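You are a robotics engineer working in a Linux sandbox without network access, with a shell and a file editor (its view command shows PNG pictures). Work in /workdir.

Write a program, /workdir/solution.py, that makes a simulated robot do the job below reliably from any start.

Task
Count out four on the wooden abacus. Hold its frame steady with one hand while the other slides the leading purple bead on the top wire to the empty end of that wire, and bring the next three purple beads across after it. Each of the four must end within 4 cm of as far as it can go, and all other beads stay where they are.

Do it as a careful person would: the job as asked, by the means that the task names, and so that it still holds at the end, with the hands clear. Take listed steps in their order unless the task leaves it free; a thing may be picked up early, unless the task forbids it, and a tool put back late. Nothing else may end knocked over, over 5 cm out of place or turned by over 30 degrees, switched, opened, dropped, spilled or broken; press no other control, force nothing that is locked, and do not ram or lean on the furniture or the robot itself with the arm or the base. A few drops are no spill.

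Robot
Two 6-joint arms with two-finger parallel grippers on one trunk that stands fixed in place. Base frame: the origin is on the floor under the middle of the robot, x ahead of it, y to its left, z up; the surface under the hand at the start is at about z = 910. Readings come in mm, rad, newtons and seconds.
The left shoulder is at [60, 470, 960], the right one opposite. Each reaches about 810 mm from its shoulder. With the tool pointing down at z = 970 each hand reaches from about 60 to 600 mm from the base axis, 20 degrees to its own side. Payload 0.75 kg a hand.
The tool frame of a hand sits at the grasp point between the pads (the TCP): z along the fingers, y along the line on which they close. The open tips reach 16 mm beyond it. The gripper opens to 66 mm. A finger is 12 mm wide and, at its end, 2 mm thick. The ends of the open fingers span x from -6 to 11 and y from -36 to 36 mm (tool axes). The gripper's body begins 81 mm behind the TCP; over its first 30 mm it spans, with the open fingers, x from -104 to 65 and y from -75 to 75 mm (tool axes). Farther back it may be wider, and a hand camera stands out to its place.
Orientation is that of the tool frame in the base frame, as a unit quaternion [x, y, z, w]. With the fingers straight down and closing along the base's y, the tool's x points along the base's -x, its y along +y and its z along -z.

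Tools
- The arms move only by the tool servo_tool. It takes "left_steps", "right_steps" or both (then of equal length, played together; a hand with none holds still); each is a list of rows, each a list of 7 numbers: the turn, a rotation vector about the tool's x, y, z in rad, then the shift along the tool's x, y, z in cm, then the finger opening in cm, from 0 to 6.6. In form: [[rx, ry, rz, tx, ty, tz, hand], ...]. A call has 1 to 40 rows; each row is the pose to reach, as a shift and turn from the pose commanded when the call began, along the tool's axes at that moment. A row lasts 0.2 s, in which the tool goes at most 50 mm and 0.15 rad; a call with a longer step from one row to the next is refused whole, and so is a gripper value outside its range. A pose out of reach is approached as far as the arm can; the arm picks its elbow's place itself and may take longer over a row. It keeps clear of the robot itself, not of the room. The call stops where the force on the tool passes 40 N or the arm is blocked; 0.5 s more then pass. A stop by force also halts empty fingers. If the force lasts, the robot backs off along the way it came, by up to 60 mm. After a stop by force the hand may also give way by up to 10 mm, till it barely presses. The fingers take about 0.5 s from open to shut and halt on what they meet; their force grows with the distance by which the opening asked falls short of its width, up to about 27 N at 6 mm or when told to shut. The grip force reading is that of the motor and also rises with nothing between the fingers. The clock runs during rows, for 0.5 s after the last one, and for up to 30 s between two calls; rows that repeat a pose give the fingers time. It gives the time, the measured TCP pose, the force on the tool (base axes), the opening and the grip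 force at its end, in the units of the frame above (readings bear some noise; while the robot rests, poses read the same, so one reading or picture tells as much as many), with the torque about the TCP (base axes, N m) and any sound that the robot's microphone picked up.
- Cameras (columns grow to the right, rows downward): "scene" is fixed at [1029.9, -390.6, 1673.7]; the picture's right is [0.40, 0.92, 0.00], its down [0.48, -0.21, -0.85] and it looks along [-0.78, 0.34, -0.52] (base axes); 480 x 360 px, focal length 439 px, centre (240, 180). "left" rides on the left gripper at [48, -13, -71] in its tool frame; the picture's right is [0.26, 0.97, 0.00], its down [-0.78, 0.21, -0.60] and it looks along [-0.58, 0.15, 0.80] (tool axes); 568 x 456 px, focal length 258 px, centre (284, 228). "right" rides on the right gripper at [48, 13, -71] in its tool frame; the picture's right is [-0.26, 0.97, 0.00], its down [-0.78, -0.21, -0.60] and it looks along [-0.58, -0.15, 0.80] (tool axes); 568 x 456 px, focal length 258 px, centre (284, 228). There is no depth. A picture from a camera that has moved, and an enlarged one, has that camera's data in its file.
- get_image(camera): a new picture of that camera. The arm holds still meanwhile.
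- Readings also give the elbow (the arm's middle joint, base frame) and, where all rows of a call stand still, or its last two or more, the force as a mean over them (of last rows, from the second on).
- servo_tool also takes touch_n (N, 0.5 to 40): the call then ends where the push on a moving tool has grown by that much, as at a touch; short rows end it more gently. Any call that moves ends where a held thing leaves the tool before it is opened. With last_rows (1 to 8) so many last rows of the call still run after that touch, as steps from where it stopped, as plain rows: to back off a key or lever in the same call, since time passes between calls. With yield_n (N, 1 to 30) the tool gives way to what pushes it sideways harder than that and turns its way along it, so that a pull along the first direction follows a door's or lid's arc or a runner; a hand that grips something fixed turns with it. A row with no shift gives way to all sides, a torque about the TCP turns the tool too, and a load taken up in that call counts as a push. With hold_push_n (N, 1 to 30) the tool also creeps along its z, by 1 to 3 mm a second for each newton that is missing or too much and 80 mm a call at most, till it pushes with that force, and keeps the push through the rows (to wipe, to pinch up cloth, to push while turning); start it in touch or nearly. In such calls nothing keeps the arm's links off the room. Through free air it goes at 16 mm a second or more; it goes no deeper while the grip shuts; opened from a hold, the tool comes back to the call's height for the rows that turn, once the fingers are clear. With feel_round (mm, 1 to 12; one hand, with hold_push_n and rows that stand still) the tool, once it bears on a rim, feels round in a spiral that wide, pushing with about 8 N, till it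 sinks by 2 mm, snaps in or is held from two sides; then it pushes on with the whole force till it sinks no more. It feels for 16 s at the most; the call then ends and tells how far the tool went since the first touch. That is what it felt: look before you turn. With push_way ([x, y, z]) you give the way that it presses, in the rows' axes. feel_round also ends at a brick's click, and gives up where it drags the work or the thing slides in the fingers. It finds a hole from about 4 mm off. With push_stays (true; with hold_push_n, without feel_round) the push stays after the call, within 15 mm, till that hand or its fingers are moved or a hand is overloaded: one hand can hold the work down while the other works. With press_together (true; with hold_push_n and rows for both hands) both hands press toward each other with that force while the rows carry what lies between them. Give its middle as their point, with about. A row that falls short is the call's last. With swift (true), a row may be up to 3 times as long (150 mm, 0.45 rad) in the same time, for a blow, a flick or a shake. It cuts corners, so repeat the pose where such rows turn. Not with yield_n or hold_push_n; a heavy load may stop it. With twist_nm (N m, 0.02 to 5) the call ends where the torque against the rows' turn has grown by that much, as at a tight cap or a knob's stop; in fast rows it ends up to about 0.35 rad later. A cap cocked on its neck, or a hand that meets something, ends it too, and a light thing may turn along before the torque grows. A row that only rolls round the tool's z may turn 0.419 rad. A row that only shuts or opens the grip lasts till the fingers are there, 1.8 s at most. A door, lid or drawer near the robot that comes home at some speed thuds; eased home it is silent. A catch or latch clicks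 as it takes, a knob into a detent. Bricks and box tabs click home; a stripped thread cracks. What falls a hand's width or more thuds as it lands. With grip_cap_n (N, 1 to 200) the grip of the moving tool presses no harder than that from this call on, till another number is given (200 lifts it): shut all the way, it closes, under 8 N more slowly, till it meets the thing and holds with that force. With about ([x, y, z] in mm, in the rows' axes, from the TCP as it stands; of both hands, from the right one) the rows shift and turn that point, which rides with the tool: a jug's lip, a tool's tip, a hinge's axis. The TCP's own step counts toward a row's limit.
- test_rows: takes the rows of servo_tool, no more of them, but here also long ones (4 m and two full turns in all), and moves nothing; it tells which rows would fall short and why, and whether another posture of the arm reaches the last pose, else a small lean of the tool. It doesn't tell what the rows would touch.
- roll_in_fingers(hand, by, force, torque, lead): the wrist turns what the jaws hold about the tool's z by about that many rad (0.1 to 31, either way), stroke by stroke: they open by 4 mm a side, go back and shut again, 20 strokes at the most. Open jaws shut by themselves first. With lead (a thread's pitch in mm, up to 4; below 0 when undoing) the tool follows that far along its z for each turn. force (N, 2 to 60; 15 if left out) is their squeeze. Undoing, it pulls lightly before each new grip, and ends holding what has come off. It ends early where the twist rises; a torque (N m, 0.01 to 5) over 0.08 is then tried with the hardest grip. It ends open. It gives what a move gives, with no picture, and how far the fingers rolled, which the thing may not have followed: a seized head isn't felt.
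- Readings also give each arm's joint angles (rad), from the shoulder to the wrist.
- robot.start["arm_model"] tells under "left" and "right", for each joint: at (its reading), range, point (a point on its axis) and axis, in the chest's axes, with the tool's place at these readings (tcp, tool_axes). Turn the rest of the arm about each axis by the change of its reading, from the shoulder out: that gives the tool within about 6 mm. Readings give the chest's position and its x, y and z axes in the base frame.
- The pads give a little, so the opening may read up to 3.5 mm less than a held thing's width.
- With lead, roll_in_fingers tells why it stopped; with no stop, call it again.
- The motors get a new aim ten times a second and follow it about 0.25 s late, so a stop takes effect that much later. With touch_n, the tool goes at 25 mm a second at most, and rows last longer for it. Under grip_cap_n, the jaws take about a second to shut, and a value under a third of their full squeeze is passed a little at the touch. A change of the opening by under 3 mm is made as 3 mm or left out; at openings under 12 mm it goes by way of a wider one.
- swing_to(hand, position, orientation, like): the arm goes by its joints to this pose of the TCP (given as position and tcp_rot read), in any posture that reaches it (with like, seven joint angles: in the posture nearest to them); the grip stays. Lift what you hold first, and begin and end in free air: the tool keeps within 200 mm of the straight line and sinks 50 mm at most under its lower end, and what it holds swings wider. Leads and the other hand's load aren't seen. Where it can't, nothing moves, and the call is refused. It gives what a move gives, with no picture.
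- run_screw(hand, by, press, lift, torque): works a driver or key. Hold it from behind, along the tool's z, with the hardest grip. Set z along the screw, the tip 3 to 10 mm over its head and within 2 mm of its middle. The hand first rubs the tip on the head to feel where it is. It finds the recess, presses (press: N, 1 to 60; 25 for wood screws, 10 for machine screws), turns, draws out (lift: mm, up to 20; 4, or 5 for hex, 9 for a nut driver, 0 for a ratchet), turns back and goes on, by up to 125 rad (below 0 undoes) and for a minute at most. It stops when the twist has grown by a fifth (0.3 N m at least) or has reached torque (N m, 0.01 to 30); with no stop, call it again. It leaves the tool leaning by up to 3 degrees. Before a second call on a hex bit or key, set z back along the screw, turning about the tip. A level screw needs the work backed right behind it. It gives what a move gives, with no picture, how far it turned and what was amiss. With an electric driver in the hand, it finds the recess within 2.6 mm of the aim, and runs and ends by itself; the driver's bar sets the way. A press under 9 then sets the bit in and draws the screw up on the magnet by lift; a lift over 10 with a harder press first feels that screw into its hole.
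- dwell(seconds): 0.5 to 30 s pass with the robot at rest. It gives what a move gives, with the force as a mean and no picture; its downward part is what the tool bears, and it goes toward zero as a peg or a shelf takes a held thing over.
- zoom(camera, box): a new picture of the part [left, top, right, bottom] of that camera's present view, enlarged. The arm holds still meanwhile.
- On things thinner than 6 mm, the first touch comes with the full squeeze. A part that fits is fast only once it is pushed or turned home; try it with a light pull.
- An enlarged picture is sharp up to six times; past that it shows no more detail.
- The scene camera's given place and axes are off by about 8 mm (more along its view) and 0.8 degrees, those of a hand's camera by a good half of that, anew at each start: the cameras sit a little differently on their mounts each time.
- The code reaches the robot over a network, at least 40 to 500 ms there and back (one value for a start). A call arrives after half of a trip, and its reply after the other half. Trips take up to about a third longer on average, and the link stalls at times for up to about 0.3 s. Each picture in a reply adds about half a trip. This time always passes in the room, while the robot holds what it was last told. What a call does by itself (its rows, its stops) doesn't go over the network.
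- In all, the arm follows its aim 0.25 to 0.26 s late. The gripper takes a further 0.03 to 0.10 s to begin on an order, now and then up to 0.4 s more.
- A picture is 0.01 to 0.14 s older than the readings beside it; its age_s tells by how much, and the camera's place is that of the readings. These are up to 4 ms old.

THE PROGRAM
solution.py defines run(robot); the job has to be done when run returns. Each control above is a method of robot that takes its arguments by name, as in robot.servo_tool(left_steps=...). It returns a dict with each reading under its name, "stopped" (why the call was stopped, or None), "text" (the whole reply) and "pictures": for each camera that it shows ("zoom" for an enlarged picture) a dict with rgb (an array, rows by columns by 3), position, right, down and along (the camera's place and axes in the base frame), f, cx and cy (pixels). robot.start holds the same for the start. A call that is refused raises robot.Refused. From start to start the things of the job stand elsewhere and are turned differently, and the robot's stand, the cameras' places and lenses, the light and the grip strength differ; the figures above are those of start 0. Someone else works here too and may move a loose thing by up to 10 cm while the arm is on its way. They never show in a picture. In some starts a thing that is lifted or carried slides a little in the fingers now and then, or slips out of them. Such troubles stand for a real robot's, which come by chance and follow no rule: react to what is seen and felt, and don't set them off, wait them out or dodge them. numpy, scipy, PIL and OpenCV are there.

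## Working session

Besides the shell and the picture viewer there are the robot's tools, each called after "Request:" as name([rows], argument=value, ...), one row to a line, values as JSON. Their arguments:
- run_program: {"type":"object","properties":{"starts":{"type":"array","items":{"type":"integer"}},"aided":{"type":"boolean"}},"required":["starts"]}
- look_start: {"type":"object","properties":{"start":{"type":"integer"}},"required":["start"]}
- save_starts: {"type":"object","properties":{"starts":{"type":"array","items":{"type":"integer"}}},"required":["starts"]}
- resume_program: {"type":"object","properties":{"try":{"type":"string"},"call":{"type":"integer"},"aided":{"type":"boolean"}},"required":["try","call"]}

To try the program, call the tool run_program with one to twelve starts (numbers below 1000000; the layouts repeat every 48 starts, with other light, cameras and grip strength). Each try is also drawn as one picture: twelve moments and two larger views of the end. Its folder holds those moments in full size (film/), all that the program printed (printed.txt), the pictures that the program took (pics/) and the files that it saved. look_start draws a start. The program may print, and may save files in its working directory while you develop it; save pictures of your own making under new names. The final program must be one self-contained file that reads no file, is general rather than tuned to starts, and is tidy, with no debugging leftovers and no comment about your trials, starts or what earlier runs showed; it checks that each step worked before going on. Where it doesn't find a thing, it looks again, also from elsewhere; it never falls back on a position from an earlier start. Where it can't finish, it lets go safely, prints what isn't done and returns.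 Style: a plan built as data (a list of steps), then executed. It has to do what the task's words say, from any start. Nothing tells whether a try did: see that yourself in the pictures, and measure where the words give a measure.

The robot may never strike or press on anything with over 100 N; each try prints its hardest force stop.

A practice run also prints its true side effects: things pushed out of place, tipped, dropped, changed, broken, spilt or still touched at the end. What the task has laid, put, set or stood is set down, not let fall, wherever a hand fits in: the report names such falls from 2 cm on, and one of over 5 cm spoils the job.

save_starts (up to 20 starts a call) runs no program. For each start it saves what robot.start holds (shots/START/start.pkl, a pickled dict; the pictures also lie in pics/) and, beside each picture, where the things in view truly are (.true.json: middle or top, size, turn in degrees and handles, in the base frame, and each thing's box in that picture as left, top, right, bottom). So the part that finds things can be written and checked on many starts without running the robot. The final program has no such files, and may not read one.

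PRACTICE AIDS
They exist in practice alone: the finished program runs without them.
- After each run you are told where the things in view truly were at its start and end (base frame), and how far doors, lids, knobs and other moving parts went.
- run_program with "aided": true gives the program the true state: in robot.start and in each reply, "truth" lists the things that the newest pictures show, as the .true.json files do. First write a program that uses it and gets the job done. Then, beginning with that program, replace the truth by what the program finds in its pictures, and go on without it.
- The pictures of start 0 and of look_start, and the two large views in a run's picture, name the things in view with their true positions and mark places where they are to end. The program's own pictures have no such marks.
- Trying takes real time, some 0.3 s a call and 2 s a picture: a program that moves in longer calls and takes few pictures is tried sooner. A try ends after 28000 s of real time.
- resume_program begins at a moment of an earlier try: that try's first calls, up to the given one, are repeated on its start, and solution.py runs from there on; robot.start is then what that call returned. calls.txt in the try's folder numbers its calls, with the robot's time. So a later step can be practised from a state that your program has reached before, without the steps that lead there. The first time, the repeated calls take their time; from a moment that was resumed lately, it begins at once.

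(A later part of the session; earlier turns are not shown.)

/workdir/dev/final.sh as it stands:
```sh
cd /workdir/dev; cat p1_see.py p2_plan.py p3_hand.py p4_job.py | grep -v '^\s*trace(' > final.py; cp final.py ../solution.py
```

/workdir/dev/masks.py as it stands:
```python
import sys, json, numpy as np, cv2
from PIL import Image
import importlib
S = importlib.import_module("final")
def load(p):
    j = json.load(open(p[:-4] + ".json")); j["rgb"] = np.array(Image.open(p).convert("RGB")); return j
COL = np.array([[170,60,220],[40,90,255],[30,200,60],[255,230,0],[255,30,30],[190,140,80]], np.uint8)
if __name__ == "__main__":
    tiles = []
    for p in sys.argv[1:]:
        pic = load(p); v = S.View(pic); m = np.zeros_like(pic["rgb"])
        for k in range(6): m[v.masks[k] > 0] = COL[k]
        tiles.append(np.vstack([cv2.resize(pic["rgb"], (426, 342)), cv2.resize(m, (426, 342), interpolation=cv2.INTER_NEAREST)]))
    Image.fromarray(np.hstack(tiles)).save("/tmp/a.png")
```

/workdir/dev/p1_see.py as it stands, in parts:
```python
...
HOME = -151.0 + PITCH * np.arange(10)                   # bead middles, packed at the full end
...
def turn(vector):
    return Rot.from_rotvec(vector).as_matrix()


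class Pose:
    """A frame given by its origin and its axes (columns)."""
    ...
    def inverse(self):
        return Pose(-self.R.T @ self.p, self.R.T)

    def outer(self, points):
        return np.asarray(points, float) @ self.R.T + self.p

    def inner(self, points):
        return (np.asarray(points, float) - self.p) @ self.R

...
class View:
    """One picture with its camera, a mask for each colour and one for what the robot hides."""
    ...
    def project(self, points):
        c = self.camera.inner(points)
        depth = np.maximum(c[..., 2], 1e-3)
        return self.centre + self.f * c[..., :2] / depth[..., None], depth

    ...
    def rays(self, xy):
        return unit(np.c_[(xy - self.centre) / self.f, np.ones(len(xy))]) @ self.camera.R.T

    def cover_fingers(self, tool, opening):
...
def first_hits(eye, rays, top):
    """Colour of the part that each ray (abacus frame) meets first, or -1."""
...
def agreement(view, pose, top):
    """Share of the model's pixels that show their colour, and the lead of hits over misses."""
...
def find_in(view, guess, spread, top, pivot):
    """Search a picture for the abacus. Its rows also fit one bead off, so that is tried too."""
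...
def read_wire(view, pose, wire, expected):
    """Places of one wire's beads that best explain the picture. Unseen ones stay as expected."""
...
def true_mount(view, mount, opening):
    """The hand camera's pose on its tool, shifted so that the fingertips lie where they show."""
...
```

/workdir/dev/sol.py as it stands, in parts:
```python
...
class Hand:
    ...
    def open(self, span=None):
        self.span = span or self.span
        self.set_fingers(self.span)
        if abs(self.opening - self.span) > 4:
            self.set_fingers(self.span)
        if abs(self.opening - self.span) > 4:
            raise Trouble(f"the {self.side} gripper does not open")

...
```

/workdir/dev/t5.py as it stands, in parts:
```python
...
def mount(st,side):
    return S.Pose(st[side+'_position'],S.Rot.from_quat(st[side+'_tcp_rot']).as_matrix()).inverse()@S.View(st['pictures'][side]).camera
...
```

View /tmp/a.png

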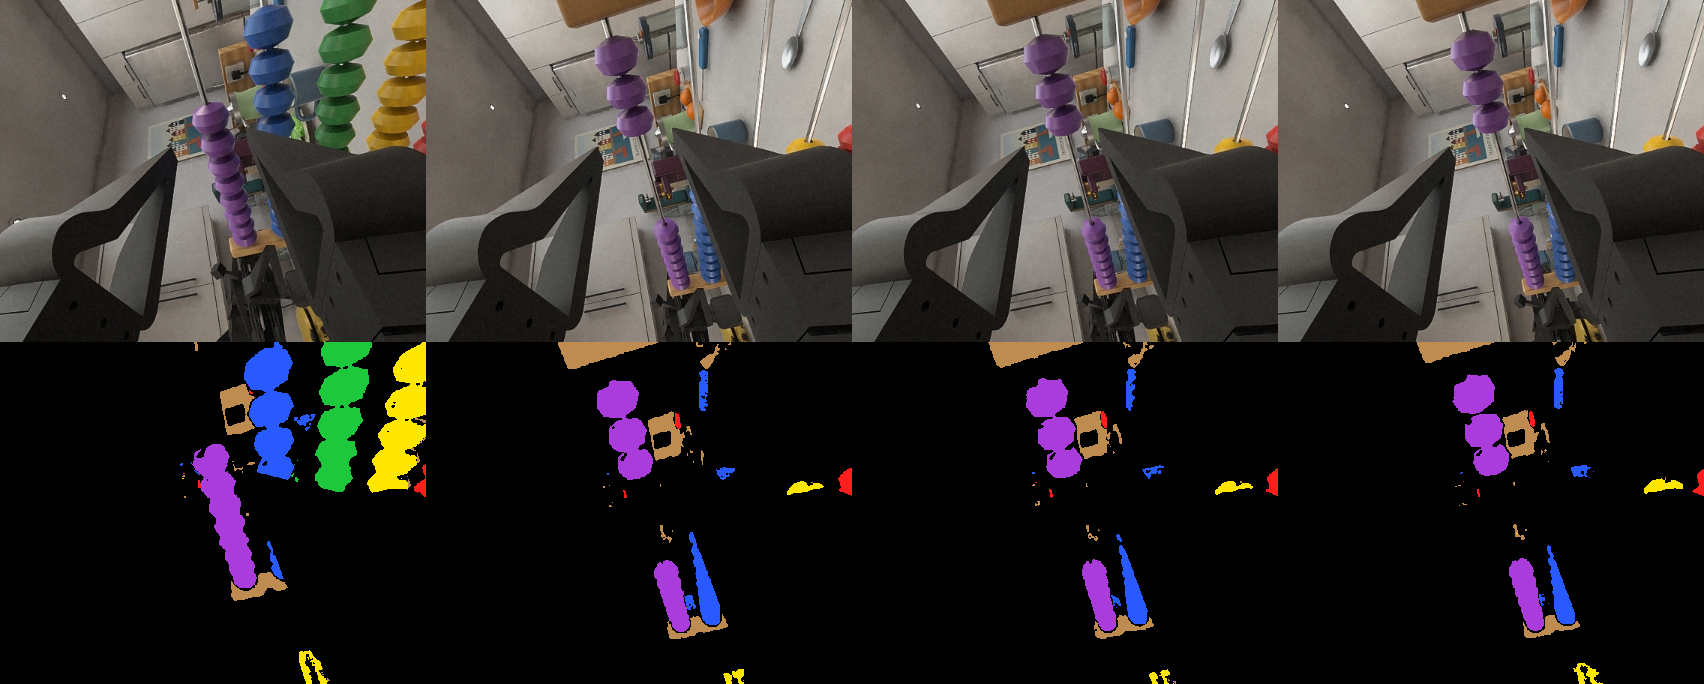

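```bash
cd /workdir/dev; cat > t15.py <<'EOF'
import sys, numpy as np, cv2, pickle
from PIL import Image
from masks import load, S, COL
P='../runs/013_start253/pics/'
st=pickle.load(open('../shots/13/start.pkl','rb'))
def mount_of(st,side):
    read=S.Pose(st[side+'_position'],S.Rot.from_quat(st[side+'_tcp_rot']).as_matrix())
    return read.inverse()@S.View(st['pictures'][side]).camera
stated=mount_of(st,'right')
v0=S.View(load(P+'000_right.png')); mount=S.true_mount(v0,stated,66); print(stated.p,mount.p)
T=S.Pose([418,79,910],S.turn(np.radians(-66)*S.UP))
top=S.HOME.copy(); top[7:]+=109.5
tiles=[]
for n in ('081','124','162'):
    pic=load(P+n+'_right.png'); v=S.View(pic); read=v.camera@stated.inverse(); v.camera=read@mount; v.cover_fingers(read,42)
    pose,d=S.find_in(v,T,[15,15,15,.05,.05,.05],top,read.outer(S.TIP)); print(n,S.agreement(v,pose,top),np.sqrt(np.diag(d)).round(3), pose.inner(read.outer(S.TIP)), S.read_wire(v,pose,0,top)-S.HOME)
    row,col=np.nonzero(np.ones_like(v.covered)); dr=S.first_hits(pose.inner(v.camera.p),v.rays(np.c_[col,row])@pose.R,top)
    im=pic['rgb'].copy(); ok=v.masks[dr,row,col]>0; unc=v.covered[row,col]==0
    im[v.covered>0]=im[v.covered>0]//2+np.array([0,40,60],np.uint8)
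    b=(dr>=0)&~ok&unc; im[row[b],col[b]]=[255,0,0]; g=(dr>=0)&ok&unc; im[row[g],col[g]]=[0,255,0]
    tiles.append(im)
Image.fromarray(np.hstack(tiles)).save('/tmp/a.png')
EOF
python t15.py
```

```text
[ 47.98256884  12.85272266 -71.68779957] [ 54.68741726  15.1670591  -78.76260574]
081 (np.float64(0.6981026785714286), 710) [0.944 0.497 0.372 0.003 0.006 0.005] [103.09142844 -35.51514418 236.76152762] [  0.    0.    0.    0.    0.    0.    0.  109.5 109.5 109.5]
124 (np.float64(0.6779089376053963), 633) [0.991 0.528 0.371 0.003 0.006 0.005] [102.97165776 -35.20686838 238.60677635] [  0.    0.    0.    0.    0.    0.    0.  109.5 109.5 109.5]
162 (np.float64(0.6343906510851419), 483) [1.039 0.564 0.355 0.003 0.006 0.005] [101.32785746 -35.6848994  239.98353106] [  0.    0.    0.    0.    0.    0.    0.  109.5 109.5 109.5]
```

View /tmp/a.png

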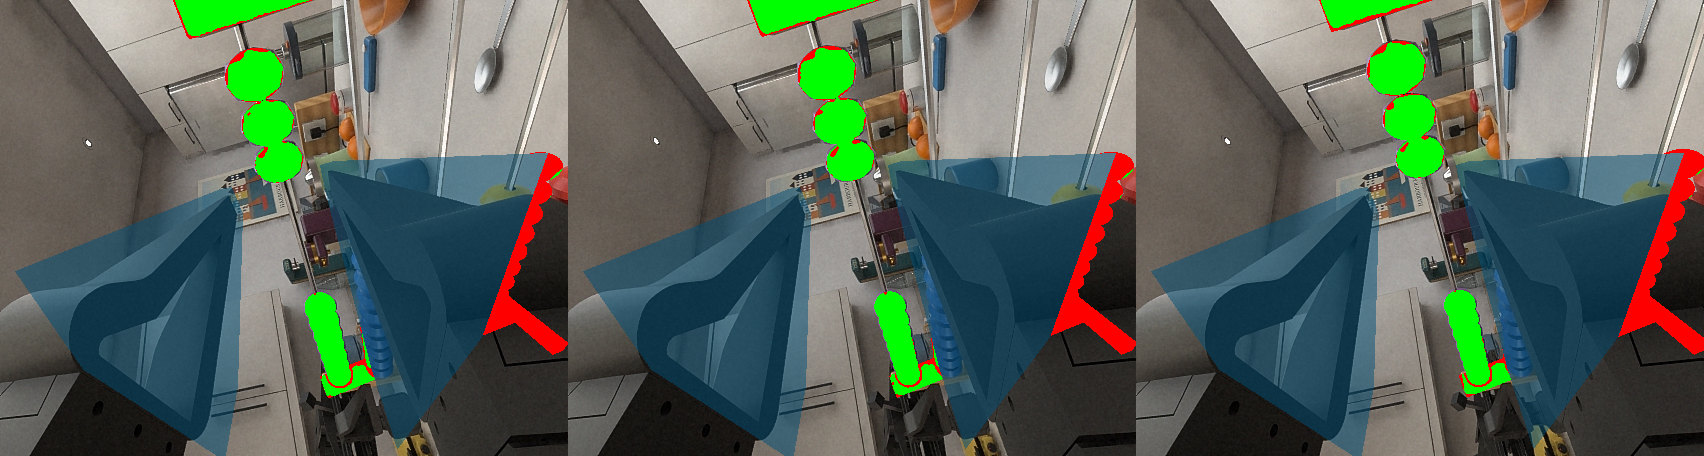

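```bash
cd /workdir/dev; cat > t16.py <<'EOF'
import sys, numpy as np, cv2, pickle
from PIL import Image
from masks import load, S, COL
st=pickle.load(open('../shots/13/start.pkl','rb'))
def mount_of(st,side):
    read=S.Pose(st[side+'_position'],S.Rot.from_quat(st[side+'_tcp_rot']).as_matrix())
    return read.inverse()@S.View(st['pictures'][side]).camera
old=np.array([(11, -2, 18), (-3, -2, 18), (11, 3, 18), (-3, 3, 18),(26, -1, -45), (-24, -1, -45), (30, 30, -40), (-24, 30, -40),(26, 0, -62), (-24, 0, -62)])
new=np.array([(11, -2, 18), (-3, -2, 18), (11, 3, 18), (-3, 3, 18),(26, -1, -45), (-24, -1, -45), (30, 30, -40), (-24, 30, -40),(26, 0, -62), (-24, 0, -62),(26,45,-62),(-24,45,-62)])
rows=[]
for P,items in (('../runs/013_start253/pics/',[('081','right',42),('018','left',52),('000','left',66)]),('../runs/013_start251/pics/',None)):
    if items is None:
        import glob,os
        L=sorted(glob.glob(P+'*_left.png')); R=sorted(glob.glob(P+'*_right.png'))
        items=[(os.path.basename(L[-3])[:3],'left',42),(os.path.basename(R[2])[:3],'right',52),('000','right',66)]
    tiles=[]
    for n,side,op in items:
        stated=mount_of(st,side); mount=S.true_mount(S.View(load(P+f'000_{side}.png')),stated,66)
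        pic=load(P+f'{n}_{side}.png'); v=S.View(pic); read=v.camera@stated.inverse(); v.camera=read@mount
        im=(255*(pic['rgb']/255)**.6).astype(np.uint8).copy()
        for cs,c in((new,(0,255,0)),(old,(255,0,0))):
            for sign in(-1,1):
                xy=v.project(read.outer((cs+[0,op/2,0])*[1,sign,1]))[0]
                cv2.polylines(im,[cv2.convexHull(xy.clip(-5000,5000).astype(np.int32))],True,c,1)
        tiles.append(im)
    rows.append(np.hstack(tiles))
Image.fromarray(np.vstack(rows)).save('/tmp/a.png')
EOF
python t16.py
```

```text
(no output)
```

View /tmp/a.png

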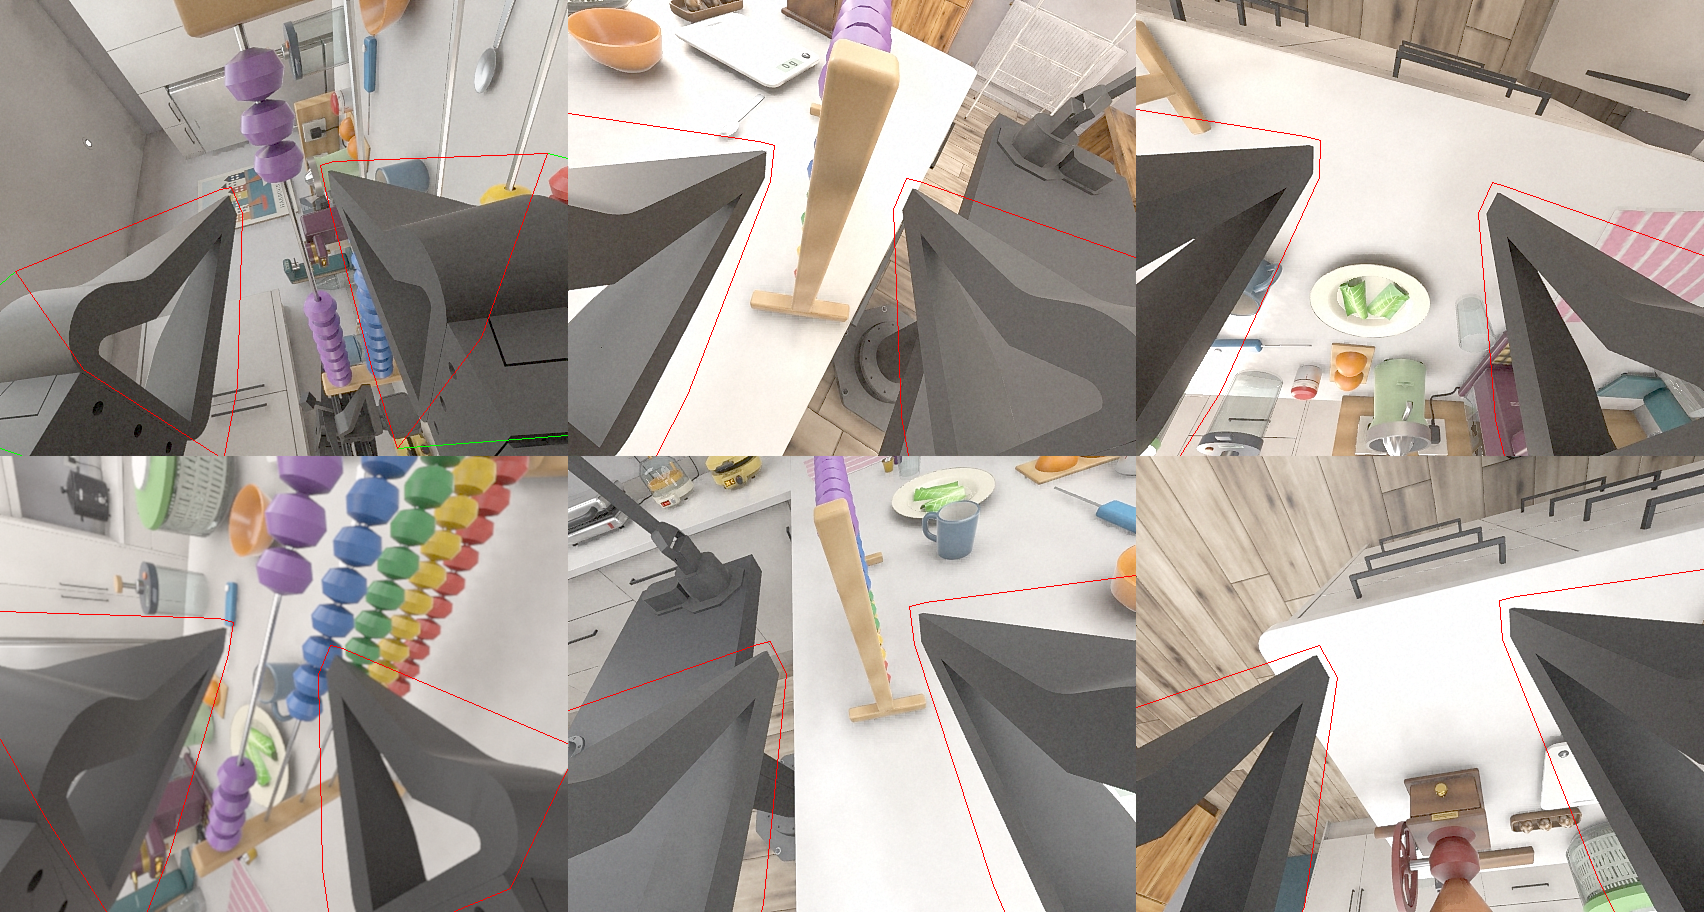

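```bash
cd /workdir/dev; python - <<'EOF'
s=open('p1_see.py').read()
a='''                            (26, 0, -62), (-24, 0, -62)])
'''
b='''                            (26, 0, -62), (-24, 0, -62), (26, 45, -62), (-24, 45, -72)])
'''
assert s.count(a)==1
open('p1_see.py','w').write(s.replace(a,b))
EOF
sh final.sh; python t15.py; cat > t17.py <<'EOF'
import glob,pickle,numpy as np, final as S
res=[]
for d in sorted(glob.glob('../runs/009_*')+glob.glob('../runs/01[01]_*')):
    try: log,notes=pickle.load(open(d+'/log.pkl','rb'))
    except Exception as e: print(d,e); continue
    op={}
    for idx,a,pic in notes:
        if a[0]!='look': continue
        side=a[1]; i,cp,cR,cov,pp,pR,top=pic
        p=log[i][2]['pictures'][side]; v=S.View(p)
        opening=[l[2][side+'_opening'] for l in log[:i+1] if side+'_opening' in l[2]][-1]
        st=log[0][2]; read0=S.Pose(st[side+'_position'],S.Rot.from_quat(st[side+'_tcp_rot']).as_matrix())
        stated=read0.inverse()@S.View(st['pictures'][side]).camera
        read=v.camera@stated.inverse(); v.camera=S.Pose(cp,cR)
        v.covered=np.unpackbits(cov)[:v.covered.size].reshape(v.covered.shape).copy()
        pose=S.Pose(pp,pR); o=S.agreement(v,pose,top); v.cover_fingers(read,opening); n=S.agreement(v,pose,top)
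        res.append((n[0],o[0],n[1],d[-12:],i,side))
res.sort(); r=np.array([x[:2] for x in res]); print(len(r)); print(np.percentile(r,[0,1,5,25,50],axis=0).round(2))
for x in res[:8]: print(x)
EOF
python t17.py
```

```text
[ 47.98256884  12.85272266 -71.68779957] [ 54.68741726  15.1670591  -78.76260574]
081 (np.float64(0.918859649122807), 1146) [0.918 0.487 1.116 0.011 0.028 0.004] [103.12328359 -36.2846402  231.82459834] [  0.    0.    0.    0.    0.    0.    0.  109.5 109.5 109.5]
124 (np.float64(0.912781954887218), 1098) [0.938 0.512 1.258 0.012 0.032 0.005] [103.03275544 -36.25085233 233.90760052] [  0.    0.    0.    0.    0.    0.    0.  109.5 109.5 109.5]
162 (np.float64(0.8981042654028436), 1008) [1.052 0.574 1.514 0.015 0.037 0.005] [101.39270668 -37.08901288 234.7326999 ] [  0.    0.    0.    0.    0.    0.    0.  109.5 109.5 109.5]
291
[[0.69 0.69]
 [0.84 0.8 ]
 [0.86 0.86]
 [0.9  0.9 ]
 [0.92 0.92]]
(np.float64(0.6854521625163827), np.float64(0.6854521625163827), 849, '/010_start45', 5, 'left')
(np.float64(0.8068128791413905), np.float64(0.8068128791413905), 1315, '/011_start56', 6, 'right')
(np.float64(0.8307086614173228), np.float64(0.8307086614173228), 1176, '/010_start45', 7, 'left')
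(np.float64(0.8395117540687161), np.float64(0.8395117540687161), 1502, '/010_start45', 15, 'left')
(np.float64(0.8436213991769548), np.float64(0.7269890795631825), 1002, '/010_start17', 86, 'left')
(np.float64(0.8455988455988456), np.float64(0.8455988455988456), 479, '/011_start55', 32, 'left')
(np.float64(0.846531184302733), np.float64(0.846531184302733), 989, '/011_start50', 60, 'left')
(np.float64(0.8484848484848485), np.float64(0.8484848484848485), 529, '/010_start24', 7, 'left')
```

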